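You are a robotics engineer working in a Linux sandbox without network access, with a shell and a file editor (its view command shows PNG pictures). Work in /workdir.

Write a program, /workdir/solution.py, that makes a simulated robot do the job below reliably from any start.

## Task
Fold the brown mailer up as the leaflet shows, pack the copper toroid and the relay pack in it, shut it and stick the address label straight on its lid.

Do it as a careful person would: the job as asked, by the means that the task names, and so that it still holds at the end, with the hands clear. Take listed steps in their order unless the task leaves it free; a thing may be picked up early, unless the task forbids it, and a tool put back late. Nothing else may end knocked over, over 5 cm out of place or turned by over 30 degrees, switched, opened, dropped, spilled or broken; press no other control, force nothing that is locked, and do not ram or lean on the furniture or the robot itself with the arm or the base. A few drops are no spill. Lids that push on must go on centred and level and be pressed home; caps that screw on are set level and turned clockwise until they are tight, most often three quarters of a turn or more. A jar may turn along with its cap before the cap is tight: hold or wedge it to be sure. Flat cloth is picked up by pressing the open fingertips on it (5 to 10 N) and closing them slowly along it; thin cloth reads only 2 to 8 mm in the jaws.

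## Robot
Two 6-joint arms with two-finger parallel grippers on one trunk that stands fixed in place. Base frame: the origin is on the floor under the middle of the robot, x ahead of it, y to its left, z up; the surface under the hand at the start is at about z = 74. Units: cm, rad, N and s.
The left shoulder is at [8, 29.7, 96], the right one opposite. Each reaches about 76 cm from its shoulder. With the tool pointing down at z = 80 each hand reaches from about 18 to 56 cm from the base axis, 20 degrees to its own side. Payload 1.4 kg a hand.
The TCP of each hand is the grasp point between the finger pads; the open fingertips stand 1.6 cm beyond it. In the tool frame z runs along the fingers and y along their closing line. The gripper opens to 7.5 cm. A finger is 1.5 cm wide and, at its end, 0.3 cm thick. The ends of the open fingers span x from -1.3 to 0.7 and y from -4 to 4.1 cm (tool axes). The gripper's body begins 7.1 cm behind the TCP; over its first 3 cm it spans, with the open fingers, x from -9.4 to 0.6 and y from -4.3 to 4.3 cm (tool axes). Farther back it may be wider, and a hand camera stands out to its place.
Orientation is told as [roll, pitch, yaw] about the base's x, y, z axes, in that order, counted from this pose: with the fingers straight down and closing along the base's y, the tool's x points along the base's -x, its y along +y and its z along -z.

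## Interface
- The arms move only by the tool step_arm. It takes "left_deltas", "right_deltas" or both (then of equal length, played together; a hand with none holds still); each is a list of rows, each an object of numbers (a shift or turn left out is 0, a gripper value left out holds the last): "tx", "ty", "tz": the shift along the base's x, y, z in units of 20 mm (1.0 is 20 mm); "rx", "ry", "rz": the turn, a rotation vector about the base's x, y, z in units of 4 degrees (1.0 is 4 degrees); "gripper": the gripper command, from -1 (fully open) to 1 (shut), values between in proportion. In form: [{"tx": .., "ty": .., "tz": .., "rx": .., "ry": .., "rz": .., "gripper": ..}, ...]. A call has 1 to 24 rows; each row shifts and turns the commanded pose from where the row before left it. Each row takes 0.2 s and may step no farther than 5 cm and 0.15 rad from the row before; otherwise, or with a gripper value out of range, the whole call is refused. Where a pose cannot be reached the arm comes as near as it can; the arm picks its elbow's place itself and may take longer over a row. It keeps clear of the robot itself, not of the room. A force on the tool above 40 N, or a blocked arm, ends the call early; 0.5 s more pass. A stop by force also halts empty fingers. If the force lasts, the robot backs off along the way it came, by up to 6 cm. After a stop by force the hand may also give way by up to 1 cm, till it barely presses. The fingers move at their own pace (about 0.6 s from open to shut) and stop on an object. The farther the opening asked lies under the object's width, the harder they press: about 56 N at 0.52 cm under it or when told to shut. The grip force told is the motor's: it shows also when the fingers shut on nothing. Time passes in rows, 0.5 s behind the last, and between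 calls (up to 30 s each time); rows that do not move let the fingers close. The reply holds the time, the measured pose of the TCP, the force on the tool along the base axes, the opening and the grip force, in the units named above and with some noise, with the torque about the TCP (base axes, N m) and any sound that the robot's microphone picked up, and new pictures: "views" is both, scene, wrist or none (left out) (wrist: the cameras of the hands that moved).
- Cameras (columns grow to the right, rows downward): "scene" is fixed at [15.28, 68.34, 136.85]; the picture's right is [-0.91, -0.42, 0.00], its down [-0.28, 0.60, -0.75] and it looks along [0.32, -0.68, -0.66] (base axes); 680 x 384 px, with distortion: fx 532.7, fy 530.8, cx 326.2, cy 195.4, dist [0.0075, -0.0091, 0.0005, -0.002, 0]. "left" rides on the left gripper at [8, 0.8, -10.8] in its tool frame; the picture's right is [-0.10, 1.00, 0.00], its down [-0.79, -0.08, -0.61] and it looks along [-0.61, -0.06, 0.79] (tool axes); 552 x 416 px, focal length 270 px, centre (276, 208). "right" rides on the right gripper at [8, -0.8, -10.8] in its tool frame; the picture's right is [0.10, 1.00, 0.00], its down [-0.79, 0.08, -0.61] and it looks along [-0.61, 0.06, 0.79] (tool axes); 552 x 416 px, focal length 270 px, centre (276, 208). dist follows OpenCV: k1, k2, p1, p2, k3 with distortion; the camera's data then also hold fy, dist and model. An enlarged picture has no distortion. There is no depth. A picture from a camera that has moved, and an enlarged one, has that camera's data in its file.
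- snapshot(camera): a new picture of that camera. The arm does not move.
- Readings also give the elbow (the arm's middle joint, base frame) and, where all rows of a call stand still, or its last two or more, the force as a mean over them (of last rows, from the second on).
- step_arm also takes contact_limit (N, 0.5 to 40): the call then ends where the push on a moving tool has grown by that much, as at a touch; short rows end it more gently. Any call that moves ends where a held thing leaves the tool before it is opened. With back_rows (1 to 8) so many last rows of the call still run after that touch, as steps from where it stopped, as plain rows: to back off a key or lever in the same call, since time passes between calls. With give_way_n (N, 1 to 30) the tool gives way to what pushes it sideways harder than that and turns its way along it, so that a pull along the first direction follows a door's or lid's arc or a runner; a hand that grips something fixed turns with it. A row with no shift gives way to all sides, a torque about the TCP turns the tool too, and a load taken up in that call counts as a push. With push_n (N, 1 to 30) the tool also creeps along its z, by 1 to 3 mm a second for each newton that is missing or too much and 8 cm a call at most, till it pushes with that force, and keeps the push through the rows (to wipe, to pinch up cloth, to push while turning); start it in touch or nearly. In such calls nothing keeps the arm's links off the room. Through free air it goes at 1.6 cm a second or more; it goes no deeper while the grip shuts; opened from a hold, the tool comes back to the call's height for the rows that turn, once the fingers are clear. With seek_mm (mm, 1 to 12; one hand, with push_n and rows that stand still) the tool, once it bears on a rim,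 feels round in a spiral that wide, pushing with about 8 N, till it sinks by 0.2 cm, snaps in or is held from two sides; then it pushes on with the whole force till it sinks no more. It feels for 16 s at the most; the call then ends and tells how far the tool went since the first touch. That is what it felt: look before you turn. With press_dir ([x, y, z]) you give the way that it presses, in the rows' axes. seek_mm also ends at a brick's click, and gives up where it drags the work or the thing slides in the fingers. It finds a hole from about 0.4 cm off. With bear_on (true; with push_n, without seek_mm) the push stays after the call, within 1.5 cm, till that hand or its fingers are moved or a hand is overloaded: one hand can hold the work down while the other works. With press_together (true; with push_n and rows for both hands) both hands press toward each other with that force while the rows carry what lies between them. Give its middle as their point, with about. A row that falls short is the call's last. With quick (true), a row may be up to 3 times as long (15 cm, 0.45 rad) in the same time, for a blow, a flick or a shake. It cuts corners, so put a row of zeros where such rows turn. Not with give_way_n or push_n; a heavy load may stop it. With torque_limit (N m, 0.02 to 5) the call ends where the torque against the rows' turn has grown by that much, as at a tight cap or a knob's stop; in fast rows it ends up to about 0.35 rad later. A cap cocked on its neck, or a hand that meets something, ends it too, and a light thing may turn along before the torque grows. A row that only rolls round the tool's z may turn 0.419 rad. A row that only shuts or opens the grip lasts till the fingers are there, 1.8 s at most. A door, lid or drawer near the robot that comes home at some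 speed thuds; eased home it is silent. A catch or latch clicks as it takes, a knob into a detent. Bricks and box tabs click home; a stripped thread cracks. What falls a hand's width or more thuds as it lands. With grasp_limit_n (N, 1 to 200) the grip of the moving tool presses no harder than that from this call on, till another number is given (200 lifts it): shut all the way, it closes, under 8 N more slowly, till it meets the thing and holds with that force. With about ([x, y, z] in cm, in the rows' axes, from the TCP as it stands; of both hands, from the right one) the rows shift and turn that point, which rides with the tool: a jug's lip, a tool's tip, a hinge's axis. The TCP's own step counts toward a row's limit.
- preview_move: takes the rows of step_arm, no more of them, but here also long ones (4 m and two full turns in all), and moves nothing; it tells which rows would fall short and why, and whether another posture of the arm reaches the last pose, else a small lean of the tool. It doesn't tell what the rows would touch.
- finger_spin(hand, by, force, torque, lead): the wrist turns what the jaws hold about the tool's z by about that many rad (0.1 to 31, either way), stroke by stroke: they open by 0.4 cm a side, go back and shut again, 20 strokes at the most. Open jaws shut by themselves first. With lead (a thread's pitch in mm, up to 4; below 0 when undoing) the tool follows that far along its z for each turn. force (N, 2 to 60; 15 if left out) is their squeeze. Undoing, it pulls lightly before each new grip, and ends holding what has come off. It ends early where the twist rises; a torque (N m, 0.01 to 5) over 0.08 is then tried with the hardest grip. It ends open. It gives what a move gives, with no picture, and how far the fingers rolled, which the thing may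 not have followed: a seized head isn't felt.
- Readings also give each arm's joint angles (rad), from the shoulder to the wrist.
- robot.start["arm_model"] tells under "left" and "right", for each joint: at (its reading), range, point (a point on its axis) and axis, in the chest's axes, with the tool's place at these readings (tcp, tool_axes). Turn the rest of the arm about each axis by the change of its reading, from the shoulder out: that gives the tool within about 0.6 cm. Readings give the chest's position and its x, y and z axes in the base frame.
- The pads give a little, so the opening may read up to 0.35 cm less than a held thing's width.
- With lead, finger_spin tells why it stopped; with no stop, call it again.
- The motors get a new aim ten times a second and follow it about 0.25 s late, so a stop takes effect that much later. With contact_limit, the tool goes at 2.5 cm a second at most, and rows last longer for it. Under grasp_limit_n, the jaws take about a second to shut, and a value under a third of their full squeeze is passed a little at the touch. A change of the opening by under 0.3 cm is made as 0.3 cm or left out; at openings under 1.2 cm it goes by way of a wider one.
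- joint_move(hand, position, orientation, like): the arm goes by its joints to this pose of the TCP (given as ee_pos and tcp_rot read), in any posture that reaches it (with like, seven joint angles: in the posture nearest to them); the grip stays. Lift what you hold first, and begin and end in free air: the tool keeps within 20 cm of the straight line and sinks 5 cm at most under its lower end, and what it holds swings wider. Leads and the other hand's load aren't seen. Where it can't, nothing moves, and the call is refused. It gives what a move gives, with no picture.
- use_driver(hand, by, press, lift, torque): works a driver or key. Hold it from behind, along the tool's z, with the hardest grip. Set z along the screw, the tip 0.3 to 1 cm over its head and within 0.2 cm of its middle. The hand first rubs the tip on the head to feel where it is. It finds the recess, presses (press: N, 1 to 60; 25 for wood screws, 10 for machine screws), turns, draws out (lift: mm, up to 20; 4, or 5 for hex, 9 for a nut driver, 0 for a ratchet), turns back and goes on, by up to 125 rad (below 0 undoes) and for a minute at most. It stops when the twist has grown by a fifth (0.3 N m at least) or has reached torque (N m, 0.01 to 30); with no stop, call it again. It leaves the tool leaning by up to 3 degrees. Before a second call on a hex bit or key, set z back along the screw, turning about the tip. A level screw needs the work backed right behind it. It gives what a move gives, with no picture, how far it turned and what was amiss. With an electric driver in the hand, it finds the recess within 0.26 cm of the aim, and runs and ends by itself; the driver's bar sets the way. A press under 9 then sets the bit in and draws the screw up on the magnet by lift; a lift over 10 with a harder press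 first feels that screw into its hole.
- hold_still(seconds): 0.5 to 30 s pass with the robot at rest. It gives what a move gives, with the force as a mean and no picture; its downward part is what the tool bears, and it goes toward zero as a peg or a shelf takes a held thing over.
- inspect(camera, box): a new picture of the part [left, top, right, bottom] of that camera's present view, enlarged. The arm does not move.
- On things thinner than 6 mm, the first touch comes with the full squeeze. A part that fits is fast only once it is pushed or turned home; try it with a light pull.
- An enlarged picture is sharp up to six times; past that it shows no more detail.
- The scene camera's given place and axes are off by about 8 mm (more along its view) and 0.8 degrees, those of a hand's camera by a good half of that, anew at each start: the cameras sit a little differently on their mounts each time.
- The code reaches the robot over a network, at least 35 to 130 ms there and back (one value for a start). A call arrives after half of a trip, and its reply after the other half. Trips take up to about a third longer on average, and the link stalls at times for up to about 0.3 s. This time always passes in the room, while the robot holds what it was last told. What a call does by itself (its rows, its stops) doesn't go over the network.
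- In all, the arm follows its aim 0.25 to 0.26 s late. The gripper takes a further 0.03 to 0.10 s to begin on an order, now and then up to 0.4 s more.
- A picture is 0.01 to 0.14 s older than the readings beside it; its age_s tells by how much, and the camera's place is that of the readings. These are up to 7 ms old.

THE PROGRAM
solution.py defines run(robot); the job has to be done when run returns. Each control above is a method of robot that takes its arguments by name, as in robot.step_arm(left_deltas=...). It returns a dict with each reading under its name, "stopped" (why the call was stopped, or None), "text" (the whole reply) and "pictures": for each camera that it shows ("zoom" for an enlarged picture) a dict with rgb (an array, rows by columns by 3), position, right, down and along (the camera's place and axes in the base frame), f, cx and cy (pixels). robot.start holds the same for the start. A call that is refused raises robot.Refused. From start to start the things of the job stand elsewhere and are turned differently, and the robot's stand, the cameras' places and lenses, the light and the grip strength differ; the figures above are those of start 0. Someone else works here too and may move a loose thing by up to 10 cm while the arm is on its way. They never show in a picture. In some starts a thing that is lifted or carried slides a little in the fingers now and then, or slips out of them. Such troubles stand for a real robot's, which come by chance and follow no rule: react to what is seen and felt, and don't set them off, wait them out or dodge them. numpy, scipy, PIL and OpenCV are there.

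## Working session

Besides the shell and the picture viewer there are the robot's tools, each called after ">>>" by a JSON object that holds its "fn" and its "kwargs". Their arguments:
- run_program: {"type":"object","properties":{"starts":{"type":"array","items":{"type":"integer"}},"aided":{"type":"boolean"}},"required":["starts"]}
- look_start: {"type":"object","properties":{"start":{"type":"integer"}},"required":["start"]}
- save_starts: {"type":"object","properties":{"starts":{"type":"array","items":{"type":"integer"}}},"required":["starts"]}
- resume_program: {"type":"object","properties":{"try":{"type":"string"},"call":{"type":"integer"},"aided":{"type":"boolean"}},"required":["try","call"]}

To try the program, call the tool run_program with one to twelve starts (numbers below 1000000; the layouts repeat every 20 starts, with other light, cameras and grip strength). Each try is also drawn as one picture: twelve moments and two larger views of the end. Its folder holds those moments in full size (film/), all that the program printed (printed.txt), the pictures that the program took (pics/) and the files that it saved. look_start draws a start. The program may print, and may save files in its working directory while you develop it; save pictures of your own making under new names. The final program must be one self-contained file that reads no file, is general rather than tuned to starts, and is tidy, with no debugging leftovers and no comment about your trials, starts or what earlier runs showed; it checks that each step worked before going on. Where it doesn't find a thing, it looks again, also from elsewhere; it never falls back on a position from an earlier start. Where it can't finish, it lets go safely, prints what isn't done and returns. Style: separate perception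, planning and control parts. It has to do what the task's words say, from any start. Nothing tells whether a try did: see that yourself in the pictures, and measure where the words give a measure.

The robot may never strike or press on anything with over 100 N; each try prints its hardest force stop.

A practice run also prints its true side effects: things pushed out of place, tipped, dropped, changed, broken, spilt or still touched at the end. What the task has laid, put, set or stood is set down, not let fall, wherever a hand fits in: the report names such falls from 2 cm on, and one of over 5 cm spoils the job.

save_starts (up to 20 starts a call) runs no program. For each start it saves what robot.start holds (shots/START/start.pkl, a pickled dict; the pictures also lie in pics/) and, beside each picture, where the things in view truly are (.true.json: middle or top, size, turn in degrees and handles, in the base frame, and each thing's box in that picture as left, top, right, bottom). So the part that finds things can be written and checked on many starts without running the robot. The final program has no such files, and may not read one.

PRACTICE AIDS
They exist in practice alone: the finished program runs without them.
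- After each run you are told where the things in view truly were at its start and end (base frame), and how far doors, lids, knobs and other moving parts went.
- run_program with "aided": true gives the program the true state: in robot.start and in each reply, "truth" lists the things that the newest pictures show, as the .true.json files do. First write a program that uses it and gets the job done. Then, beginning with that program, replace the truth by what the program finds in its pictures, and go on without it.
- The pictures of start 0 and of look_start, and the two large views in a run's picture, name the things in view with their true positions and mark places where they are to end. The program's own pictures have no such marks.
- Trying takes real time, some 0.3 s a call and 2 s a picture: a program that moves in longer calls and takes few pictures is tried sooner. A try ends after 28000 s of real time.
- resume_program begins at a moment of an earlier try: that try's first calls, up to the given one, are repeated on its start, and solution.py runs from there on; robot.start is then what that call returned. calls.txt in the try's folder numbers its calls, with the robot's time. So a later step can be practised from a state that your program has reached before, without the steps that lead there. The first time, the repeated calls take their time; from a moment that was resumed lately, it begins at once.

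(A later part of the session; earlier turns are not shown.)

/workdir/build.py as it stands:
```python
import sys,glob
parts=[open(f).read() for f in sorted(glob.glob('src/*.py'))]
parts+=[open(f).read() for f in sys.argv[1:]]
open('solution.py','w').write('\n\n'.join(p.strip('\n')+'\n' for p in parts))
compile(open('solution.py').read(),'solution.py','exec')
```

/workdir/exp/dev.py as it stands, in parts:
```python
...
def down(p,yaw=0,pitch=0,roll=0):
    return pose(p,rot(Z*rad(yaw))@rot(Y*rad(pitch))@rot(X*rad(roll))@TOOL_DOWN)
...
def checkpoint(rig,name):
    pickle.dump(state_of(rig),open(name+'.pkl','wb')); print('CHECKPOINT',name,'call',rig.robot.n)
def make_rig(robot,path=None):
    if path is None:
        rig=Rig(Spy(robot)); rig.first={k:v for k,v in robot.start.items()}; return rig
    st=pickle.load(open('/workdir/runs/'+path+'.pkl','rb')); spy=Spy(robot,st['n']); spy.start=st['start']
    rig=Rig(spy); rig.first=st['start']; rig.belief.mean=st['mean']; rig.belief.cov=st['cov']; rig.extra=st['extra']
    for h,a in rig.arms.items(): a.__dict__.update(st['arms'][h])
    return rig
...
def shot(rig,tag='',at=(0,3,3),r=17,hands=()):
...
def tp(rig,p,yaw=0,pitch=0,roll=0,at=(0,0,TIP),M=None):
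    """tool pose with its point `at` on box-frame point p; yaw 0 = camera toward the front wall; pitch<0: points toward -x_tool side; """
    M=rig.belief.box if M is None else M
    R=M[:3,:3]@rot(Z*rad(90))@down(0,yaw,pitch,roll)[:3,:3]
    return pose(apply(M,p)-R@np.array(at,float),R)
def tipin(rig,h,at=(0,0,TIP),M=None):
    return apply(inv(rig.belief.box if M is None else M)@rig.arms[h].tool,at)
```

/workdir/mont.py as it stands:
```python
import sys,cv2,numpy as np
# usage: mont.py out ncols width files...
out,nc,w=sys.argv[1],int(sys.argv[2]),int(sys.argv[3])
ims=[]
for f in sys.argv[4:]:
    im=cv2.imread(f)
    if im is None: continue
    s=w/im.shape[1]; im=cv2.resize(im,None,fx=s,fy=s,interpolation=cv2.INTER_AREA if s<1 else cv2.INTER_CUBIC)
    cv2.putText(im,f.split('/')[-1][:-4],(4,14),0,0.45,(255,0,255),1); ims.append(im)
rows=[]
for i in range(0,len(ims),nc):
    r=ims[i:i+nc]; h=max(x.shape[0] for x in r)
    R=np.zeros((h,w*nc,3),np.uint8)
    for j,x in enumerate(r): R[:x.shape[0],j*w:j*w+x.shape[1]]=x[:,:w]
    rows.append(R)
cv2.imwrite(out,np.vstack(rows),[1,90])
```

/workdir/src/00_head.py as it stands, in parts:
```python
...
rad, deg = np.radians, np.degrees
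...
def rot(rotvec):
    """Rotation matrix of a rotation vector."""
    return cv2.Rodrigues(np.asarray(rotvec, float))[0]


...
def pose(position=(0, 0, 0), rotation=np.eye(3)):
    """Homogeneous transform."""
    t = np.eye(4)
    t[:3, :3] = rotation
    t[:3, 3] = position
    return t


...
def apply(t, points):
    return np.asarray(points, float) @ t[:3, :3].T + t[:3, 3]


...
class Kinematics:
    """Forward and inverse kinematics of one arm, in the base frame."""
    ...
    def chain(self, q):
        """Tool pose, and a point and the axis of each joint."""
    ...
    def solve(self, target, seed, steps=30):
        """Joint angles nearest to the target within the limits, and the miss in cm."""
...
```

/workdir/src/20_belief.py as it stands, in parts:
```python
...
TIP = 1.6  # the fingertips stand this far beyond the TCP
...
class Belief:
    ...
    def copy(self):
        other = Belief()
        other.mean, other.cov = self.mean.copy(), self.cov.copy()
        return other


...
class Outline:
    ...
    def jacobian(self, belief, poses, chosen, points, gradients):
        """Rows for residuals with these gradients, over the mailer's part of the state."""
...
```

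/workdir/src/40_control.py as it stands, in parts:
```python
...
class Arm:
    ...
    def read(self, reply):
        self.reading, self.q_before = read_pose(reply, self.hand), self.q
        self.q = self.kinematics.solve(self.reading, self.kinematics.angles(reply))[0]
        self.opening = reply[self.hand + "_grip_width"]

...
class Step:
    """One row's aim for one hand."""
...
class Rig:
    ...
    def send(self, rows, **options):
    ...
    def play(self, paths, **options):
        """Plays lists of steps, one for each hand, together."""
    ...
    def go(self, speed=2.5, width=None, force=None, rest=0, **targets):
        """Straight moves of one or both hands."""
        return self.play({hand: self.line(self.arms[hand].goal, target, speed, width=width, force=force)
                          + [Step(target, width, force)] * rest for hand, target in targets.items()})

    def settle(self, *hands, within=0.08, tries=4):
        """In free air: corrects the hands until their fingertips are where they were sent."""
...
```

>>> {"fn": "resume_program", "kwargs": {"try": "011_start14", "call": 32, "aided": true}}

```text
start 14: the program crashed; ended at 85 s after 24 calls; force stops 0; side effects: order is still touched; order front is still touched; picture: runs/018_start14/film.png
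truly, at the start (base frame, cm): brown mailer middle [38.2, 2.4, 74.1], turned -85.0 degrees; copper toroid middle [48.5, 26.3, 74.8], turned 20.0 degrees; brown mailer inside top [38.6, 2.4, 74.3], turned -85.0 degrees; relay pack middle [32.5, 27.2, 74.8], turned -124.0 degrees; address label middle [57.9, -29.0, 81.6], turned -109.0 degrees; brown mailer left wall top middle [36.9, 17.1, 74.1], turned to -0.0 degrees (shut 90.0, open 0.0); brown mailer left inner wall middle [36.7, 20.1, 74.1], turned to -0.0 degrees (shut 90.0, open 0.0); brown mailer left outer wall middle [37.2, 14.0, 74.1], turned to -0.0 degrees (shut 90.0, open 0.0); brown mailer right front ear middle [32.0, -8.7, 74.1], turned to -0.0 degrees (shut 90.0, open 0.0); brown mailer left front ear middle [30.2, 12.1, 74.1], turned to -0.0 degrees (shut 90.0, open 0.0); brown mailer front wall middle [31.0, 1.7, 74.1], turned to 0.0 degrees (shut 90.0, open 0.0); brown mailer left back ear middle [44.5, 13.4, 74.1], turned to 0.0 degrees (shut 90.0, open 0.0); brown mailer right outer wall middle [39.3, -9.2, 74.1], turned to -0.0 degrees (shut 90.0, open 0.0); brown mailer right wall top middle [39.5, -12.4, 74.1], turned to -0.0 degrees (shut 90.0, open 0.0); brown mailer right inner wall middle [39.8, -15.4, 74.1], turned to -0.0 degrees (shut 90.0, open 0.0); brown mailer left lid wing middle [51.8, 13.3, 74.1], turned to 0.0 degrees (shut 90.0, open 0.0)
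truly, at the end (base frame, cm): brown mailer middle [37.1, 2.4, 74.1], turned -86.0 degrees; copper toroid middle [48.5, 26.3, 74.8], turned 20.0 degrees; brown mailer inside top [37.5, 2.4, 74.3], turned -86.0 degrees; relay pack middle [32.5, 27.2, 74.8], turned -124.0 degrees; brown mailer front wall middle [29.8, 1.8, 74.1], turned to 0.0 degrees (shut 90.0, open 0.0); brown mailer right front ear middle [30.7, -8.6, 74.2], turned to 0.1 degrees (shut 90.0, open 0.0); brown mailer right outer wall middle [38.0, -9.2, 74.2], turned to 0.2 degrees (shut 90.0, open 0.0); brown mailer right wall top middle [38.2, -12.4, 74.2], turned to -0.0 degrees (shut 90.0, open 0.0); brown mailer back wall middle [44.4, 2.9, 74.2], turned to -0.0 degrees (shut 90.0, open 0.0); brown mailer right back ear middle [45.0, -7.5, 74.2], turned to 0.0 degrees (shut 90.0, open 0.0); brown mailer right inner wall middle [38.4, -15.4, 74.2], turned to -0.0 degrees (shut 90.0, open 0.0); brown mailer left front ear middle [29.1, 12.3, 74.2], turned to 0.2 degrees (shut 90.0, open 0.0); brown mailer left outer wall middle [36.2, 14.0, 74.2], turned to 0.1 degrees (shut 90.0, open 0.0); brown mailer left back ear middle [43.5, 13.3, 74.2], turned to -0.0 degrees (shut 90.0, open 0.0); brown mailer left wall top middle [36.0, 17.1, 74.2], turned to -0.0 degrees (shut 90.0, open 0.0); brown mailer lid middle [51.6, 3.5, 74.2], turned to 0.0 degrees (shut 90.0, open 0.0)
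truly, parts that move: brown mailer left wall top turns from 90 (shut) to 0 (open) degrees: -0 at the start, -0 to -0 on the way, -0 at the end; brown mailer left inner wall turns from 90 (shut) to 0 (open) degrees: -0 at the start, -0 to -0 on the way, -0 at the end; brown mailer left outer wall turns from 90 (shut) to 0 (open) degrees: -0 at the start, -0 to 0.1 on the way, 0.1 at the end; brown mailer right front ear turns from 90 (shut) to 0 (open) degrees: -0 at the start, -0 to 0.1 on the way, 0.1 at the end; brown mailer left front ear turns from 90 (shut) to 0 (open) degrees: -0 at the start, -0 to 0.2 on the way, 0.2 at the end; brown mailer front wall turns from 90 (shut) to 0 (open) degrees: 0 at the start, 0 to 0.1 on the way, 0 at the end; brown mailer left back ear turns from 90 (shut) to 0 (open) degrees: 0 at the start, 0 to 0 on the way, -0 at the end; brown mailer right outer wall turns from 90 (shut) to 0 (open) degrees: -0 at the start, -0 to 0.2 on the way, 0.2 at the end
down [  5.2  -11.1    0.29] [ 5.18 -3.6   0.13]
open 4.73 1.9 [ 5.13 -8.94  0.21] [ 5.09 -4.21  0.18]
1 pinch [37.8, 2.4, 74.1] -85.0 0 
open 0.0 [ 4.86 -4.88  0.19] [ 4.86 -4.88  0.19]
2 roll [37.2, 2.4, 74.1] -85.0 0 
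3 open [37.3, 2.4, 74.1] -85.0 0 
4 free [37.3, 2.4, 74.2] -85.0 0 
down [  4.74 -10.69   0.22] [ 4.72 -3.19  0.17]
open 4.84 2.4 [ 4.74 -9.06  0.19] [ 4.69 -4.22  0.17]
5 pinch [37.1, 2.4, 74.1] -86.0 0 
Traceback (most recent call last):
  File "solution.py", line 725, in run
    rig.play({'right':[Step(H(.15,r,w),0,-Z*12) for r in np.arange(2,top+.1,2)]}); w=a.opening; print('open',w,tipin(rig,'right',(0,w/2,TIP)),tipin(rig,'right',(0,-w/2,TIP))); shot(rig,'roll',A,9)
    ~~~~~~~~^^^^^^^^^^^^^^^^^^^^^^^^^^^^^^^^^^^^^^^^^^^^^^^^^^^^^^^^^^^^^^^^^^^^^
  File "solution.py", line 598, in play
    raise RuntimeError(f"out of reach {hand} {miss:.1f} {q}")
RuntimeError: out of reach right 2.4 [ 0.71  1.33  0.68  1.54  1.2  -1.  ]
```

```bash
cd /workdir && cat > exp/e11.py <<'EOF'
def run(robot):
    rig=make_rig(robot,'011_start14/cal'); a=rig.arms['right']; log=[]
    def rec(tag):
        r=rig.reply; log.append(dict(tag=tag,q=a.q.copy(),cmd=a.command.copy(),qc=a.kinematics.solve(a.command,a.sent)[0],F=np.array(r['right_wrist_force']),M=np.array(r['right_moment']),tool=a.tool,raw=r['right_joint angles']))
        print(tag,apply(a.tool,[0,0,TIP]),'lag',deg(log[-1]['qc']-a.q),'F',log[-1]['F'],'M',log[-1]['M'])
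    def raw(d,n=3,turn=(0,0,0)):
        d=np.array(d,float); t=np.array(turn,float)
        rows=[dict(tx=d[0]/2,ty=d[1]/2,tz=d[2]/2,rx=t[0]/4,ry=t[1]/4,rz=t[2]/4)]+[{}]*n
        a.command=pose(a.command[:3,3]+d,rot(rad(t))@a.command[:3,:3]); rig.send({'right':rows}); rec(str(d)+str(t))
    rig.go(width=0,right=down([36,-29,78]),rest=1); rig.settle('right'); rec('hover')
    rig.go(speed=.5,right=down([36,-29,75.9]),rest=2); rec('near')
    for i in range(5): raw([0,0,-.4])
    for i in range(7): raw([0,.5,0])
    for i in range(3): raw([0,0,.4])
    for i in range(8): raw([0,-.7,0])
    raw([0,0,2]); raw([0,0,-3])
    for i in range(6): raw([.6,0,0])
    for i in range(10): raw([-.7,0,0])
    raw([0,0,3])
    pickle.dump(dict(log=log,start=rig.first),open('log.pkl','wb'))
EOF
python3 build.py exp/dev.py exp/e11.py
```

```text
(no output)
```

>>> {"fn": "resume_program", "kwargs": {"try": "011_start14", "call": 32}}

```text
start 14: the program ran to its end; ended at 123 s after 48 calls; force stops 0; side effects: none; picture: runs/019_start14/film.png
truly, at the start (base frame, cm): brown mailer middle [38.2, 2.4, 74.1], turned -85.0 degrees; copper toroid middle [48.5, 26.3, 74.8], turned 20.0 degrees; brown mailer inside top [38.6, 2.4, 74.3], turned -85.0 degrees; relay pack middle [32.5, 27.2, 74.8], turned -124.0 degrees; address label middle [57.9, -29.0, 81.6], turned -109.0 degrees; brown mailer left wall top middle [36.9, 17.1, 74.1], turned to -0.0 degrees (shut 90.0, open 0.0); brown mailer left inner wall middle [36.7, 20.1, 74.1], turned to -0.0 degrees (shut 90.0, open 0.0); brown mailer left outer wall middle [37.2, 14.0, 74.1], turned to -0.0 degrees (shut 90.0, open 0.0); brown mailer right front ear middle [32.0, -8.7, 74.1], turned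 to -0.0 degrees (shut 90.0, open 0.0); brown mailer left front ear middle [30.2, 12.1, 74.1], turned to -0.0 degrees (shut 90.0, open 0.0); brown mailer front wall middle [31.0, 1.7, 74.1], turned to 0.0 degrees (shut 90.0, open 0.0); brown mailer left back ear middle [44.5, 13.4, 74.1], turned to 0.0 degrees (shut 90.0, open 0.0); brown mailer right outer wall middle [39.3, -9.2, 74.1], turned to -0.0 degrees (shut 90.0, open 0.0); brown mailer right wall top middle [39.5, -12.4, 74.1], turned to -0.0 degrees (shut 90.0, open 0.0); brown mailer right inner wall middle [39.8, -15.4, 74.1], turned to -0.0 degrees (shut 90.0, open 0.0); brown mailer left lid wing middle [51.8, 13.3, 74.1], turned to 0.0 degrees (shut 90.0, open 0.0)
truly, at the end (base frame, cm): brown mailer middle [38.2, 2.4, 74.1], turned -85.0 degrees; copper toroid middle [48.5, 26.3, 74.8], turned 20.0 degrees; brown mailer inside top [38.6, 2.4, 74.3], turned -85.0 degrees; relay pack middle [32.5, 27.2, 74.8], turned -124.0 degrees; brown mailer right inner wall middle [39.8, -15.4, 74.1], turned to -0.0 degrees (shut 90.0, open 0.0); brown mailer right wall top middle [39.5, -12.4, 74.1], turned to -0.0 degrees (shut 90.0, open 0.0); brown mailer right front ear middle [32.0, -8.7, 74.1], turned to -0.0 degrees (shut 90.0, open 0.0); brown mailer right outer wall middle [39.3, -9.2, 74.1], turned to -0.0 degrees (shut 90.0, open 0.0); brown mailer left inner wall middle [36.7, 20.1, 74.1], turned to -0.0 degrees (shut 90.0, open 0.0); brown mailer right back ear middle [46.3, -7.4, 74.1], turned to 0.0 degrees (shut 90.0, open 0.0); brown mailer left wall top middle [36.9, 17.1, 74.1], turned to -0.0 degrees (shut 90.0, open 0.0); brown mailer left outer wall middle [37.2, 14.0, 74.1], turned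 to -0.0 degrees (shut 90.0, open 0.0); brown mailer left front ear middle [30.2, 12.1, 74.1], turned to -0.0 degrees (shut 90.0, open 0.0); label feeder middle [63.3, -30.9, 77.7], turned -109.0 degrees; brown mailer front wall middle [31.0, 1.7, 74.1], turned to 0.0 degrees (shut 90.0, open 0.0); brown mailer right lid wing middle [53.6, -6.0, 74.1], turned to 0.0 degrees (shut 90.0, open 0.0)
truly, parts that move: brown mailer left wall top turns from 90 (shut) to 0 (open) degrees: -0 at the start, -0 to -0 on the way, -0 at the end; brown mailer left inner wall turns from 90 (shut) to 0 (open) degrees: -0 at the start, -0 to -0 on the way, -0 at the end; brown mailer left outer wall turns from 90 (shut) to 0 (open) degrees: -0 at the start, -0 to -0 on the way, -0 at the end; brown mailer right front ear turns from 90 (shut) to 0 (open) degrees: -0 at the start, -0 to -0 on the way, -0 at the end; brown mailer left front ear turns from 90 (shut) to 0 (open) degrees: -0 at the start, -0 to -0 on the way, -0 at the end; brown mailer front wall turns from 90 (shut) to 0 (open) degrees: 0 at the start, 0 to 0 on the way, 0 at the end; brown mailer left back ear turns from 90 (shut) to 0 (open) degrees: 0 at the start, 0 to 0 on the way, 0 at the end; brown mailer right outer wall turns from 90 (shut) to 0 (open) degrees: -0 at the start, -0 to -0 on the way, -0 at the end
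0.06]
[0. 0. 2.][0. 0. 0.] [ 35.5  -30.14  74.4 ] lag [-0.45 -1.4   0.54  0.5   0.61 -0.96] F [ 5.3  0.6 -4. ] M [ 0.08 -0.12 -0.11]
[ 0.  0. -3.][0. 0. 0.] [ 35.58 -30.16  74.16] lag [-0.4   3.41  0.88 -4.21  0.66 -0.86] F [-1.3  1.2 14.1] M [-0.01  0.02 -0.03]
[0.6 0.  0. ][0. 0. 0.] [ 35.59 -30.17  74.15] lag [-0.37  3.82 -0.17 -4.07  0.61 -0.88] F [-6.3  0.8 14.5] M [-0.08 -0.17 -0.06]
[0.6 0.  0. ][0. 0. 0.] [ 35.62 -30.14  74.14] lag [-0.37  3.5  -0.16 -5.14  0.65 -0.88] F [-7.5  1.6 15.3] M [-0.05 -0.17 -0.05]
[0.6 0.  0. ][0. 0. 0.] [ 35.64 -30.14  74.16] lag [-0.34  3.5  -0.57 -5.77  0.67 -0.79] F [-7.2  0.8 14.1] M [-0.07 -0.15 -0.04]
[0.6 0.  0. ][0. 0. 0.] [ 35.69 -30.12  74.2 ] lag [-0.35  3.32 -0.64 -6.77  0.65 -0.85] F [-8.4  1.3 13.9] M [-0.04 -0.1  -0.02]
[0.6 0.  0. ][0. 0. 0.] [ 35.71 -30.13  74.21] lag [-0.3   3.15 -0.85 -7.6   0.67 -0.74] F [-8.5  1.4 14.2] M [-0.07 -0.1  -0.05]
[0.6 0.  0. ][0. 0. 0.] [ 35.74 -30.16  74.23] lag [-0.21  3.04 -1.15 -8.35  0.69 -0.66] F [-9.3  1.4 13.8] M [-0.04 -0.07 -0.01]
[-0.7  0.   0. ][0. 0. 0.] [ 35.74 -30.17  74.25] lag [-0.23  2.13  0.82 -9.29  0.68 -0.68] F [ 2.2  1.6 13.3] M [-0.09  0.1  -0.01]
[-0.7  0.   0. ][0. 0. 0.] [ 35.71 -30.17  74.24] lag [-0.27  2.01  1.55 -8.86  0.66 -0.77] F [ 4.1  1.6 14.2] M [-0.11  0.1  -0.02]
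[-0.7  0.   0. ][0. 0. 0.] [ 35.68 -30.16  74.23] lag [-0.33  2.29  1.65 -7.75  0.63 -0.84] F [ 3.9  1.  14.4] M [-0.13  0.06  0.02]
[-0.7  0.   0. ][0. 0. 0.] [ 35.63 -30.16  74.18] lag [-0.35  2.34  1.97 -6.86  0.66 -0.86] F [ 3.7  1.6 15.4] M [-0.11  0.03 -0.01]
[-0.7  0.   0. ][0. 0. 0.] [ 35.61 -30.17  74.16] lag [-0.37  2.62  2.01 -5.63  0.68 -0.83] F [ 4.4  0.8 15.6] M [-0.11  0.03 -0.02]
[-0.7  0.   0. ][0. 0. 0.] [ 35.58 -30.15  74.15] lag [-0.48  2.75  2.27 -4.7   0.6  -0.99] F [ 4.6  1.1 15.5] M [-0.13  0.02 -0.05]
[-0.7  0.   0. ][0. 0. 0.] [ 35.51 -30.17  74.15] lag [-0.45  2.97  2.38 -3.65  0.68 -0.96] F [ 4.9  0.9 15.4] M [-0.15  0.23 -0.02]
[-0.7  0.   0. ][0. 0. 0.] [ 35.49 -30.17  74.15] lag [-0.51  3.03  2.74 -2.82  0.66 -0.96] F [ 4.4  2.1 16.8] M [-0.13  0.25  0.  ]
[-0.7  0.   0. ][0. 0. 0.] [ 35.43 -30.18  74.14] lag [-0.49  3.18  2.89 -1.79  0.74 -0.99] F [ 4.7  1.7 17.8] M [-0.1   0.18 -0.06]
[-0.7  0.   0. ][0. 0. 0.] [ 35.28 -30.18  74.13] lag [-0.55  3.44  2.81 -0.66  0.72 -1.  ] F [ 5.2  1.  17.3] M [-0.12  0.13 -0.05]
[0. 0. 3.][0. 0. 0.] [ 32.3  -30.12  74.46] lag [-0.53 -1.2   0.39  1.01  0.66 -1.04] F [ 5.2  0.5 -3.2] M [ 0.08 -0.08 -0.07]
```

```bash
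cd /workdir && cat runs/019_start14/printed.txt | cut -c1-150 | head -28; cat > an1.py <<'EOF'
import pickle,glob
for f in sorted(glob.glob('src/*.py')): exec(open(f).read())
np.set_printoptions(precision=2,suppress=True,linewidth=200)
d=pickle.load(open('runs/019_start14/log.pkl','rb')); K=Kinematics(d['start'],'right')
L=[];T=[]
for e in d['log']:
    t,J=K.jacobian(e['q']); J=J.copy(); J[:3]/=100
    T.append(-J.T@np.r_[e['F'],e['M']]); L.append(e['qc']-e['q'])
L=np.array(L);T=np.array(T)
for j in range(6):
    p=np.polyfit(L[:,j],T[:,j],1); print(j,p,np.std(T[:,j]-np.polyval(p,L[:,j])),np.std(T[:,j]))
print(K.chain(d['log'][2]['q'])[1:])
print(np.c_[deg(L),T][::2])
EOF
python3 an1.py
```

```text
hover [ 35.93 -28.93  76.34] lag [ 0.15 -1.11 -0.42  0.46 -0.88  0.28] F [-3.5 -1.  -1.5] M [-0.05 -0.08  0.07]
near [ 35.97 -28.98  74.47] lag [ 0.23  1.04  0.66 -0.76 -0.95  0.35] F [-0.3 -1.2  3.3] M [-0.15  0.07  0.  ]
[ 0.   0.  -0.4][0. 0. 0.] [ 35.95 -28.96  74.2 ] lag [ 0.2   1.21  0.76 -1.14 -0.95  0.32] F [ 0.1 -0.9  5.4] M [0.04 0.12 0.01]
[ 0.   0.  -0.4][0. 0. 0.] [ 35.94 -28.96  74.18] lag [ 0.2   1.86  0.81 -1.84 -0.95  0.32] F [ 0.  -1.4  7.9] M [-0.03  0.07  0.01]
[ 0.   0.  -0.4][0. 0. 0.] [ 35.94 -28.97  74.15] lag [ 0.22  2.49  0.87 -2.54 -0.95  0.34] F [-1.  -1.6 10.9] M [-0.01  0.1   0.  ]
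[ 0.   0.  -0.4][0. 0. 0.] [ 35.92 -28.96  74.13] lag [ 0.2   3.17  0.87 -3.22 -0.95  0.32] F [-1.7 -1.8 13.7] M [-0.04  0.1  -0.03]
[ 0.   0.  -0.4][0. 0. 0.] [ 35.92 -28.96  74.11] lag [ 0.2   3.83  0.91 -3.92 -0.95  0.32] F [-4.2 -0.5 17.2] M [-0.03  0.03  0.04]
[0.  0.5 0. ][0. 0. 0.] [ 35.92 -28.9   74.1 ] lag [ 0.92  3.83  0.88 -3.92 -0.95  1.16] F [-3.3 -3.5 16.2] M [ 0.01 -0.01  0.04]
[0.  0.5 0. ][0. 0. 0.] [ 35.93 -28.86  74.12] lag [ 1.15  3.88  0.85 -3.98 -1.93  1.57] F [-3.2 -3.6 17.3] M [0.02 0.   0.07]
[0.  0.5 0. ][0. 0. 0.] [ 35.93 -28.82  74.09] lag [ 1.42  3.86  0.79 -3.94 -2.85  2.06] F [-4.9 -5.  17.7] M [0.   0.   0.09]
[0.  0.5 0. ][0. 0. 0.] [ 35.93 -28.78  74.1 ] lag [ 1.5   3.93  0.66 -3.91 -4.07  2.43] F [-2.8 -6.4 17.1] M [0.04 0.04 0.15]
[0.  0.5 0. ][0. 0. 0.] [ 35.91 -28.74  74.12] lag [ 1.77  3.96  0.6  -4.01 -4.99  2.87] F [-2.9 -7.9 16.5] M [0.   0.03 0.11]
[0.  0.5 0. ][0. 0. 0.] [ 35.93 -28.72  74.1 ] lag [ 1.98  3.86  0.62 -4.1  -6.07  3.19] F [-3.7 -8.3 16.3] M [ 0.05 -0.03  0.13]
[0.  0.5 0. ][0. 0. 0.] [ 35.91 -28.69  74.1 ] lag [ 2.17  3.87  0.49 -4.11 -7.16  3.48] F [-4.4 -9.2 15.5] M [-0.01  0.04  0.13]
[0.  0.  0.4][0. 0. 0.] [ 35.91 -28.68  74.13] lag [ 2.15  3.23  0.45 -3.44 -7.17  3.46] F [-2.1 -8.9 13.1] M [0.03 0.01 0.12]
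[0.  0.  0.4][0. 0. 0.] [ 35.92 -28.67  74.15] lag [ 2.04  2.59  0.38 -2.7  -7.34  3.41] F [ -1.6 -10.7  10.4] M [0.04 0.02 0.13]
[0.  0.  0.4][0. 0. 0.] [ 35.92 -28.63  74.19] lag [ 1.99  1.98  0.34 -2.04 -7.34  3.3 ] F [ 0.3 -8.4  9.2] M [0.03 0.   0.12]
[ 0.  -0.7  0. ][0. 0. 0.] [ 35.93 -28.73  74.2 ] lag [ 0.99  1.89  0.55 -2.1  -7.34  2.3 ] F [ 1.9 -6.2  7.8] M [-0.22  0.15  0.05]
[ 0.  -0.7  0. ][0. 0. 0.] [ 35.95 -28.79  74.2 ] lag [ 0.21  1.81  0.73 -2.1  -6.89  1.12] F [ 2.6 -1.8  8.7] M [-0.27  0.05 -0.02]
[ 0.  -0.7  0. ][0. 0. 0.] [ 35.95 -28.84  74.19] lag [ 0.09  1.74  0.93 -2.18 -5.15  0.62] F [ 1.8 -1.3  9.7] M [-0.22  0.02 -0.02]
[ 0.  -0.7  0. ][0. 0. 0.] [ 35.94 -28.99  74.19] lag [-0.11  1.74  0.98 -2.15 -3.82  0.13] F [ 2.  -0.8  9.3] M [-0.17 -0.01  0.  ]
[ 0.  -0.7  0. ][0. 0. 0.] [ 35.95 -29.09  74.18] lag [-0.3   1.74  1.   -2.06 -2.32 -0.29] F [1.2 0.1 9.1] M [-0.16 -0.03 -0.03]
[ 0.  -0.7  0. ][0. 0. 0.] [ 35.95 -29.13  74.18] lag [-0.57  1.71  1.04 -2.04 -0.82 -0.97] F [0.7 1.6 8.1] M [-0.12  0.07 -0.07]
[ 0.  -0.7  0. ][0. 0. 0.] [ 35.96 -29.23  74.2 ] lag [-0.89  1.72  1.03 -2.    0.46 -1.4 ] F [1.3 2.3 7.8] M [-0.1   0.04 -0.09]
[ 0.  -0.7  0. ][0. 0. 0.] [ 35.97 -29.32  74.19] lag [-1.16  1.68  1.   -1.93  1.9  -1.68] F [1.1 3.3 7.9] M [-0.09  0.08 -0.06]
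[0. 0. 2.][0. 0. 0.] [ 35.5  -30.14  74.4 ] lag [-0.45 -1.4   0.54  0.5   0.61 -0.96] F [ 5.3  0.6 -4. ] M [ 0.08 -0.12 -0.11]
[ 0.  0. -3.][0. 0. 0.] [ 35.58 -30.16  74.16] lag [-0.4   3.41  0.88 -4.21  0.66 -0.86] F [-1.3  1.2 14.1] M [-0.01  0.02 -0.03]
[0.6 0.  0. ][0. 0. 0.] [ 35.59 -30.17  74.15] lag [-0.37  3.82 -0.17 -4.07  0.61 -0.88] F [-6.3  0.8 14.5] M [-0.08 -0.17 -0.06]
0 [63.54  0.16] 0.238804219847313 1.0291211735310004
1 [43.54  1.27] 1.0758939553322964 1.465455302016328
2 [100.99  -0.25] 0.5726543964194197 1.6948889154591955
3 [13.5   0.12] 0.9402343370150021 1.0999597321617605
4 [12.2  0.1] 0.2084301377612199 0.6469515560350114
5 [9.22 0.01] 0.033216170894253105 0.24904002147441162
(array([[  5.99, -30.  ,  91.92],
       [  7.99, -29.95,  96.01],
       [ 22.78, -29.61, 117.87],
       [ 40.22, -29.21,  99.65],
       [ 44.25, -29.12,  92.29],
       [ 40.34, -29.13,  88.72]]), array([[ 0.  ,  0.  ,  1.  ],
       [-0.02,  1.  ,  0.  ],
       [-0.02,  1.  , -0.  ],
       [-0.02,  1.  ,  0.  ],
       [-1.  , -0.02, -0.01],
       [ 0.01,  0.03, -1.  ]]))
[[ 0.15 -1.11 -0.42  0.46 -0.88  0.28  0.18 -0.99 -1.58 -0.71 -0.21  0.12]
 [ 0.2   1.21  0.76 -1.14 -0.95  0.32  0.26  1.42  0.63 -0.32 -0.07  0.04]
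 [ 0.22  2.49  0.87 -2.54 -0.95  0.34  0.47  2.75  0.91 -0.8  -0.19  0.06]
 [ 0.2   3.83  0.91 -3.92 -0.95  0.32  0.05  3.94  0.47 -1.75  0.02  0.05]
 [ 1.15  3.88  0.85 -3.98 -1.93  1.57  0.96  4.18  0.89 -1.51 -0.48  0.23]
 [ 1.5   3.93  0.66 -3.91 -4.07  2.43  1.73  4.11  0.88 -1.51 -1.01  0.46]
 [ 1.98  3.86  0.62 -4.1  -6.07  3.19  2.3   3.72  0.34 -1.7  -1.38  0.54]
 [ 2.15  3.23  0.45 -3.44 -7.17  3.46  2.51  3.07  0.49 -1.26 -1.53  0.56]
 [ 1.99  1.98  0.34 -2.04 -7.34  3.3   2.41  2.49  1.01 -0.5  -1.45  0.52]
 [ 0.21  1.81  0.73 -2.1  -6.89  1.12  0.61  2.87  2.11  0.15 -0.67  0.09]
 [-0.11  1.74  0.98 -2.15 -3.82  0.13  0.27  3.02  2.06  0.08 -0.32  0.04]
 [-0.57  1.71  1.04 -2.04 -0.82 -0.97 -0.4   2.35  1.31 -0.24  0.2  -0.15]
 [-1.16  1.68  1.   -1.93  1.9  -1.68 -0.92  2.36  1.41 -0.16  0.57 -0.24]
 [-0.4   3.41  0.88 -4.21  0.66 -0.86 -0.33  3.62  1.23 -0.97  0.32 -0.11]
 [-0.37  3.5  -0.16 -5.14  0.65 -0.88 -0.44  2.88 -1.1  -2.43  0.34 -0.13]
 [-0.35  3.32 -0.64 -6.77  0.65 -0.85 -0.38  2.25 -1.75 -2.76  0.27 -0.08]
 [-0.21  3.04 -1.15 -8.35  0.69 -0.66 -0.42  2.03 -2.2  -3.1   0.28 -0.08]
 [-0.27  2.01  1.55 -8.86  0.66 -0.77 -0.45  4.7   3.18 -0.1   0.32 -0.15]
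 [-0.35  2.34  1.97 -6.86  0.66 -0.86 -0.46  5.01  3.36 -0.02  0.33 -0.13]
 [-0.48  2.75  2.27 -4.7   0.6  -0.99 -0.27  5.22  3.92  0.4   0.22 -0.15]
 [-0.51  3.03  2.74 -2.82  0.66 -0.96 -0.62  5.28  3.91  0.25  0.39 -0.15]
 [-0.55  3.44  2.81 -0.66  0.72 -1.   -0.24  5.66  4.59  0.75  0.23 -0.14]]
```

```bash
cd /workdir
cat > exp/e9.py <<'EOF'
def run(robot):
    rig=make_rig(robot,'011_start14/cal'); B=rig.belief.box; M=B[:3,:3]; U=M[:,0]
    L=lambda u,z:tp(rig,[u,-6.8,z],0,0,-15)
    T=lambda u,z:tp(rig,[u,-6.8,z],0,0,15)
    rig.go(width=0,left=L(-5,1.2),right=T(13.25,1.2),rest=1); rig.settle('left','right')
    rig.go(speed=.5,left=L(-5,.15),right=T(13.25,0))
    rig.play({'left':[Step(L(-5,.15),force=-Z*f) for f in (3,6,8)],'right':[Step(T(13.25,0),force=-Z*f) for f in (2,3,4)]}); print(tipin(rig,'left'),tipin(rig,'right'))
    rig.play({'left':[Step(L(-5+.4*s,.15),force=-Z*8+U*6*s) for s in (.25,.5,.75,1,1,1)],'right':[Step(T(13.25,0),force=-Z*4-U*3*s) for s in (.25,.5,.75,1)]}); print(tipin(rig,'left'),tipin(rig,'right'))
    A=(9,-7,2); shot(rig,'met',A,7)
    def P(th):
        a=rad(th); return T(8.8+4.16*np.cos(a)+.3,4.16*np.sin(a)-1.0*np.clip((th-15)/35,0,1))
    F=lambda t:3*np.clip((55-t)/30,0,1)
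    ts=list(range(0,50,4))
    rig.play({'right':[Step(P(t),force=-F(t)*(U*np.cos(rad(t))+Z*np.sin(rad(t)))) for t in ts],'left':[Step(L(-4.7,.15),force=-Z*10+U*F(t)) for t in ts]}); print(tipin(rig,'right'));  shot(rig,'up',A,7)
    checkpoint(rig,'f45'); lo=48
    if rig.robot.truth['right front ear']['now']<20: return
    def Q(th):
        a=rad(th); return T(8.8+3*np.cos(a)+.35*np.sin(a),3*np.sin(a)-.3*np.cos(a))
    for hi in (50,70,90,110,130,150,170):
        rig.play({'right':[Step(Q(t)) for t in range(lo,hi+1,8)]+[Step(Q(hi))]}); shot(rig,'at%d'%hi,A,7)
        lo=max(hi-90,10)
        rig.play({'right':[Step(Q(t)) for t in range(hi,lo-1,-10)]}); shot(rig,'back%d'%lo,A,7)
    checkpoint(rig,'f150')
    for i in range(3):
        rig.robot.hold_still(seconds=10); shot(rig,'wait',A,7)
EOF
python3 build.py exp/dev.py exp/e9.py
```

```text
(no output)
```

>>> {"fn": "resume_program", "kwargs": {"try": "011_start14", "call": 32, "aided": true}}

```text
start 14: the program ran to its end; ended at 72 s after 11 calls; force stops 0; side effects: order front is still touched; picture: runs/020_start14/film.png
truly, at the start (base frame, cm): brown mailer middle [38.2, 2.4, 74.1], turned -85.0 degrees; copper toroid middle [48.5, 26.3, 74.8], turned 20.0 degrees; brown mailer inside top [38.6, 2.4, 74.3], turned -85.0 degrees; relay pack middle [32.5, 27.2, 74.8], turned -124.0 degrees; address label middle [57.9, -29.0, 81.6], turned -109.0 degrees; brown mailer left wall top middle [36.9, 17.1, 74.1], turned to -0.0 degrees (shut 90.0, open 0.0); brown mailer left inner wall middle [36.7, 20.1, 74.1], turned to -0.0 degrees (shut 90.0, open 0.0); brown mailer left outer wall middle [37.2, 14.0, 74.1], turned to -0.0 degrees (shut 90.0, open 0.0); brown mailer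 right front ear middle [32.0, -8.7, 74.1], turned to -0.0 degrees (shut 90.0, open 0.0); brown mailer left front ear middle [30.2, 12.1, 74.1], turned to -0.0 degrees (shut 90.0, open 0.0); brown mailer front wall middle [31.0, 1.7, 74.1], turned to 0.0 degrees (shut 90.0, open 0.0); brown mailer left back ear middle [44.5, 13.4, 74.1], turned to 0.0 degrees (shut 90.0, open 0.0); brown mailer right outer wall middle [39.3, -9.2, 74.1], turned to -0.0 degrees (shut 90.0, open 0.0); brown mailer right wall top middle [39.5, -12.4, 74.1], turned to -0.0 degrees (shut 90.0, open 0.0); brown mailer right inner wall middle [39.8, -15.4, 74.1], turned to -0.0 degrees (shut 90.0, open 0.0); brown mailer left lid wing middle [51.8, 13.3, 74.1], turned to 0.0 degrees (shut 90.0, open 0.0)
truly, at the end (base frame, cm): brown mailer middle [38.3, 2.2, 74.2], turned -85.0 degrees; copper toroid middle [48.5, 26.3, 74.8], turned 20.0 degrees; brown mailer inside top [38.7, 2.3, 74.3], turned -85.0 degrees; relay pack middle [32.5, 27.2, 74.8], turned -124.0 degrees; address label middle [57.9, -29.0, 81.6], turned -109.0 degrees; brown mailer right front ear middle [32.0, -8.8, 74.2], turned to 1.4 degrees (shut 90.0, open 0.0); brown mailer left front ear middle [30.2, 12.0, 74.2], turned to 0.0 degrees (shut 90.0, open 0.0); brown mailer front wall middle [31.0, 1.6, 74.1], turned to 0.0 degrees (shut 90.0, open 0.0); brown mailer right outer wall middle [39.3, -9.4, 74.2], turned to 0.0 degrees (shut 90.0, open 0.0); brown mailer right wall top middle [39.6, -12.5, 74.2], turned to -0.0 degrees (shut 90.0, open 0.0); brown mailer right inner wall middle [39.9, -15.5, 74.2], turned to -0.0 degrees (shut 90.0, open 0.0); brown mailer left outer wall middle [37.2, 13.8, 74.2],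 turned to 0.0 degrees (shut 90.0, open 0.0); brown mailer left wall top middle [36.9, 17.0, 74.2], turned to -0.0 degrees (shut 90.0, open 0.0); brown mailer left inner wall middle [36.7, 20.0, 74.2], turned to -0.0 degrees (shut 90.0, open 0.0); brown mailer right back ear middle [46.4, -7.5, 74.2], turned to -0.0 degrees (shut 90.0, open 0.0); brown mailer left back ear middle [44.5, 13.3, 74.2], turned to 0.0 degrees (shut 90.0, open 0.0)
truly, parts that move: brown mailer left wall top turns from 90 (shut) to 0 (open) degrees: -0 at the start, -0 to -0 on the way, -0 at the end; brown mailer left inner wall turns from 90 (shut) to 0 (open) degrees: -0 at the start, -0 to -0 on the way, -0 at the end; brown mailer left outer wall turns from 90 (shut) to 0 (open) degrees: -0 at the start, -0 to -0 on the way, 0 at the end; brown mailer right front ear turns from 90 (shut) to 0 (open) degrees: -0 at the start, -0 to 1.4 on the way, 1.4 at the end; brown mailer left front ear turns from 90 (shut) to 0 (open) degrees: -0 at the start, -0 to -0 on the way, 0 at the end; brown mailer front wall turns from 90 (shut) to 0 (open) degrees: 0 at the start, 0 to 0 on the way, 0 at the end; brown mailer left back ear turns from 90 (shut) to 0 (open) degrees: 0 at the start, 0 to 0 on the way, 0 at the end; brown mailer right outer wall turns from 90 (shut) to 0 (open) degrees: -0 at the start, -0 to -0 on the way, 0 at the end
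[-5.01 -6.94  0.24] [13.35 -6.78  0.05]
[-4.53 -6.87  0.34] [13.07 -6.87  0.09]
1 met [38.3, 2.2, 74.2] -85.0 0 
[12.08 -7.07  1.72]
2 up [38.3, 2.2, 74.2] -85.0 0 rfe=1
CHECKPOINT f45 call 43
```

```bash
cd /workdir && python3 - <<'EOF'
s=open('exp/e9.py').read()
i=s.index("    ts=list"); 
s=s[:i]+"""    checkpoint(rig,'met')
    for ts in np.arange(0,48,3).reshape(-1,2):
        rig.play({'right':[Step(P(t),force=-F(t)*(U*np.cos(rad(t))+Z*np.sin(rad(t)))) for t in ts],'left':[Step(L(-4.7,.15),force=-Z*10+U*F(t)) for t in ts]}); print(ts,tipin(rig,'left'),tipin(rig,'right'),deg(rig.arms['right'].sent-rig.arms['right'].q));  shot(rig,'up',(12,-7,1),3)
"""
open('exp/e12.py','w').write(s)
EOF
python3 build.py exp/dev.py exp/e12.py
```

```text
(no output)
```

>>> {"fn": "resume_program", "kwargs": {"try": "011_start14", "call": 32, "aided": true}}

```text
start 14: the program ran to its end; ended at 78 s after 25 calls; force stops 0; side effects: order front is still touched; picture: runs/021_start14/film.png
truly, at the start (base frame, cm): brown mailer middle [38.2, 2.4, 74.1], turned -85.0 degrees; copper toroid middle [48.5, 26.3, 74.8], turned 20.0 degrees; brown mailer inside top [38.6, 2.4, 74.3], turned -85.0 degrees; relay pack middle [32.5, 27.2, 74.8], turned -124.0 degrees; address label middle [57.9, -29.0, 81.6], turned -109.0 degrees; brown mailer left wall top middle [36.9, 17.1, 74.1], turned to -0.0 degrees (shut 90.0, open 0.0); brown mailer left inner wall middle [36.7, 20.1, 74.1], turned to -0.0 degrees (shut 90.0, open 0.0); brown mailer left outer wall middle [37.2, 14.0, 74.1], turned to -0.0 degrees (shut 90.0, open 0.0); brown mailer right front ear middle [32.0, -8.7, 74.1], turned to -0.0 degrees (shut 90.0, open 0.0); brown mailer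 left front ear middle [30.2, 12.1, 74.1], turned to -0.0 degrees (shut 90.0, open 0.0); brown mailer front wall middle [31.0, 1.7, 74.1], turned to 0.0 degrees (shut 90.0, open 0.0); brown mailer left back ear middle [44.5, 13.4, 74.1], turned to 0.0 degrees (shut 90.0, open 0.0); brown mailer right outer wall middle [39.3, -9.2, 74.1], turned to -0.0 degrees (shut 90.0, open 0.0); brown mailer right wall top middle [39.5, -12.4, 74.1], turned to -0.0 degrees (shut 90.0, open 0.0); brown mailer right inner wall middle [39.8, -15.4, 74.1], turned to -0.0 degrees (shut 90.0, open 0.0); brown mailer left lid wing middle [51.8, 13.3, 74.1], turned to 0.0 degrees (shut 90.0, open 0.0)
truly, at the end (base frame, cm): brown mailer middle [38.2, 2.1, 74.2], turned -85.0 degrees; copper toroid middle [48.5, 26.3, 74.8], turned 20.0 degrees; brown mailer inside top [38.6, 2.1, 74.3], turned -85.0 degrees; relay pack middle [32.5, 27.2, 74.8], turned -124.0 degrees; address label middle [57.9, -29.0, 81.6], turned -109.0 degrees; brown mailer right front ear middle [32.0, -9.0, 74.2], turned to 1.0 degrees (shut 90.0, open 0.0); brown mailer front wall middle [30.9, 1.4, 74.1], turned to 0.0 degrees (shut 90.0, open 0.0); brown mailer left front ear middle [30.1, 11.8, 74.2], turned to 0.0 degrees (shut 90.0, open 0.0); brown mailer right outer wall middle [39.3, -9.5, 74.2], turned to 0.0 degrees (shut 90.0, open 0.0); brown mailer right wall top middle [39.6, -12.6, 74.2], turned to -0.0 degrees (shut 90.0, open 0.0); brown mailer right inner wall middle [39.9, -15.7, 74.2], turned to -0.0 degrees (shut 90.0, open 0.0); brown mailer left outer wall middle [37.2, 13.7, 74.2], turned to 0.0 degrees (shut 90.0, open 0.0); brown mailer left wall top middle [36.9, 16.8, 74.2], turned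 to -0.0 degrees (shut 90.0, open 0.0); brown mailer right back ear middle [46.3, -7.7, 74.2], turned to 0.0 degrees (shut 90.0, open 0.0); brown mailer left inner wall middle [36.6, 19.8, 74.2], turned to -0.0 degrees (shut 90.0, open 0.0); brown mailer back wall middle [45.6, 2.8, 74.2], turned to -0.0 degrees (shut 90.0, open 0.0)
truly, parts that move: brown mailer left wall top turns from 90 (shut) to 0 (open) degrees: -0 at the start, -0 to -0 on the way, -0 at the end; brown mailer left inner wall turns from 90 (shut) to 0 (open) degrees: -0 at the start, -0 to -0 on the way, -0 at the end; brown mailer left outer wall turns from 90 (shut) to 0 (open) degrees: -0 at the start, -0 to -0 on the way, 0 at the end; brown mailer right front ear turns from 90 (shut) to 0 (open) degrees: -0 at the start, -0 to 1.5 on the way, 1 at the end; brown mailer left front ear turns from 90 (shut) to 0 (open) degrees: -0 at the start, -0 to -0 on the way, 0 at the end; brown mailer front wall turns from 90 (shut) to 0 (open) degrees: 0 at the start, 0 to 0 on the way, 0 at the end; brown mailer left back ear turns from 90 (shut) to 0 (open) degrees: 0 at the start, 0 to 0 on the way, 0 at the end; brown mailer right outer wall turns from 90 (shut) to 0 (open) degrees: -0 at the start, -0 to -0 on the way, 0 at the end
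[-5.12 -6.59  0.24] [13.37 -7.08  0.02]
[-3.95 -6.65  0.35] [13.12 -7.16  0.05]
1 met [38.2, 2.1, 74.2] -85.0 0 
CHECKPOINT met call 41
[0 3] [-4.12 -6.63  0.29] [13.06 -7.16  0.13] [ 0.01 -1.23 -0.3  -1.11 -1.59  0.94]
2 up [38.2, 2.1, 74.1] -85.0 0 
[6 9] [-4.11 -6.63  0.29] [13.17 -7.06  0.26] [ 0.46 -1.87 -0.84 -0.71 -1.53  0.91]
3 up [38.2, 2.1, 74.1] -85.0 0 rfe=1
[12 15] [-4.11 -6.63  0.29] [12.98 -7.07  0.65] [ 0.65 -1.78 -0.99 -0.34 -1.12  0.85]
4 up [38.2, 2.1, 74.2] -85.0 0 rfe=1
[18 21] [-4.11 -6.63  0.29] [12.71 -6.92  0.91] [ 0.6  -1.64 -1.01  0.18 -0.69  0.87]
5 up [38.2, 2.1, 74.2] -85.0 0 rfe=1
[24 27] [-4.14 -6.61  0.29] [12.4  -6.75  1.13] [ 0.44 -1.68 -0.81  0.62 -0.24  0.9 ]
6 up [38.2, 2.1, 74.2] -85.0 0 rfe=1
[30 33] [-4.16 -6.63  0.28] [12.2  -6.64  1.45] [ 0.44 -1.36 -0.88  1.09  0.31  0.52]
7 up [38.2, 2.1, 74.2] -85.0 0 rfe=1
[36 39] [-4.16 -6.64  0.25] [12.15 -6.9   1.53] [ 0.41 -1.51 -0.93  0.92  0.71  0.73]
8 up [38.2, 2.1, 74.2] -85.0 0 rfe=1
[42 45] [-4.18 -6.65  0.25] [12.01 -7.02  1.67] [ 0.3  -1.43 -1.07  0.98  0.75  0.66]
9 up [38.2, 2.1, 74.2] -85.0 0 rfe=1
```

```bash
cd /workdir && python3 mont.py v/a.jpg 3 600 runs/021_start14/s0[1-6]*.png
```

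```text
(no output)
```

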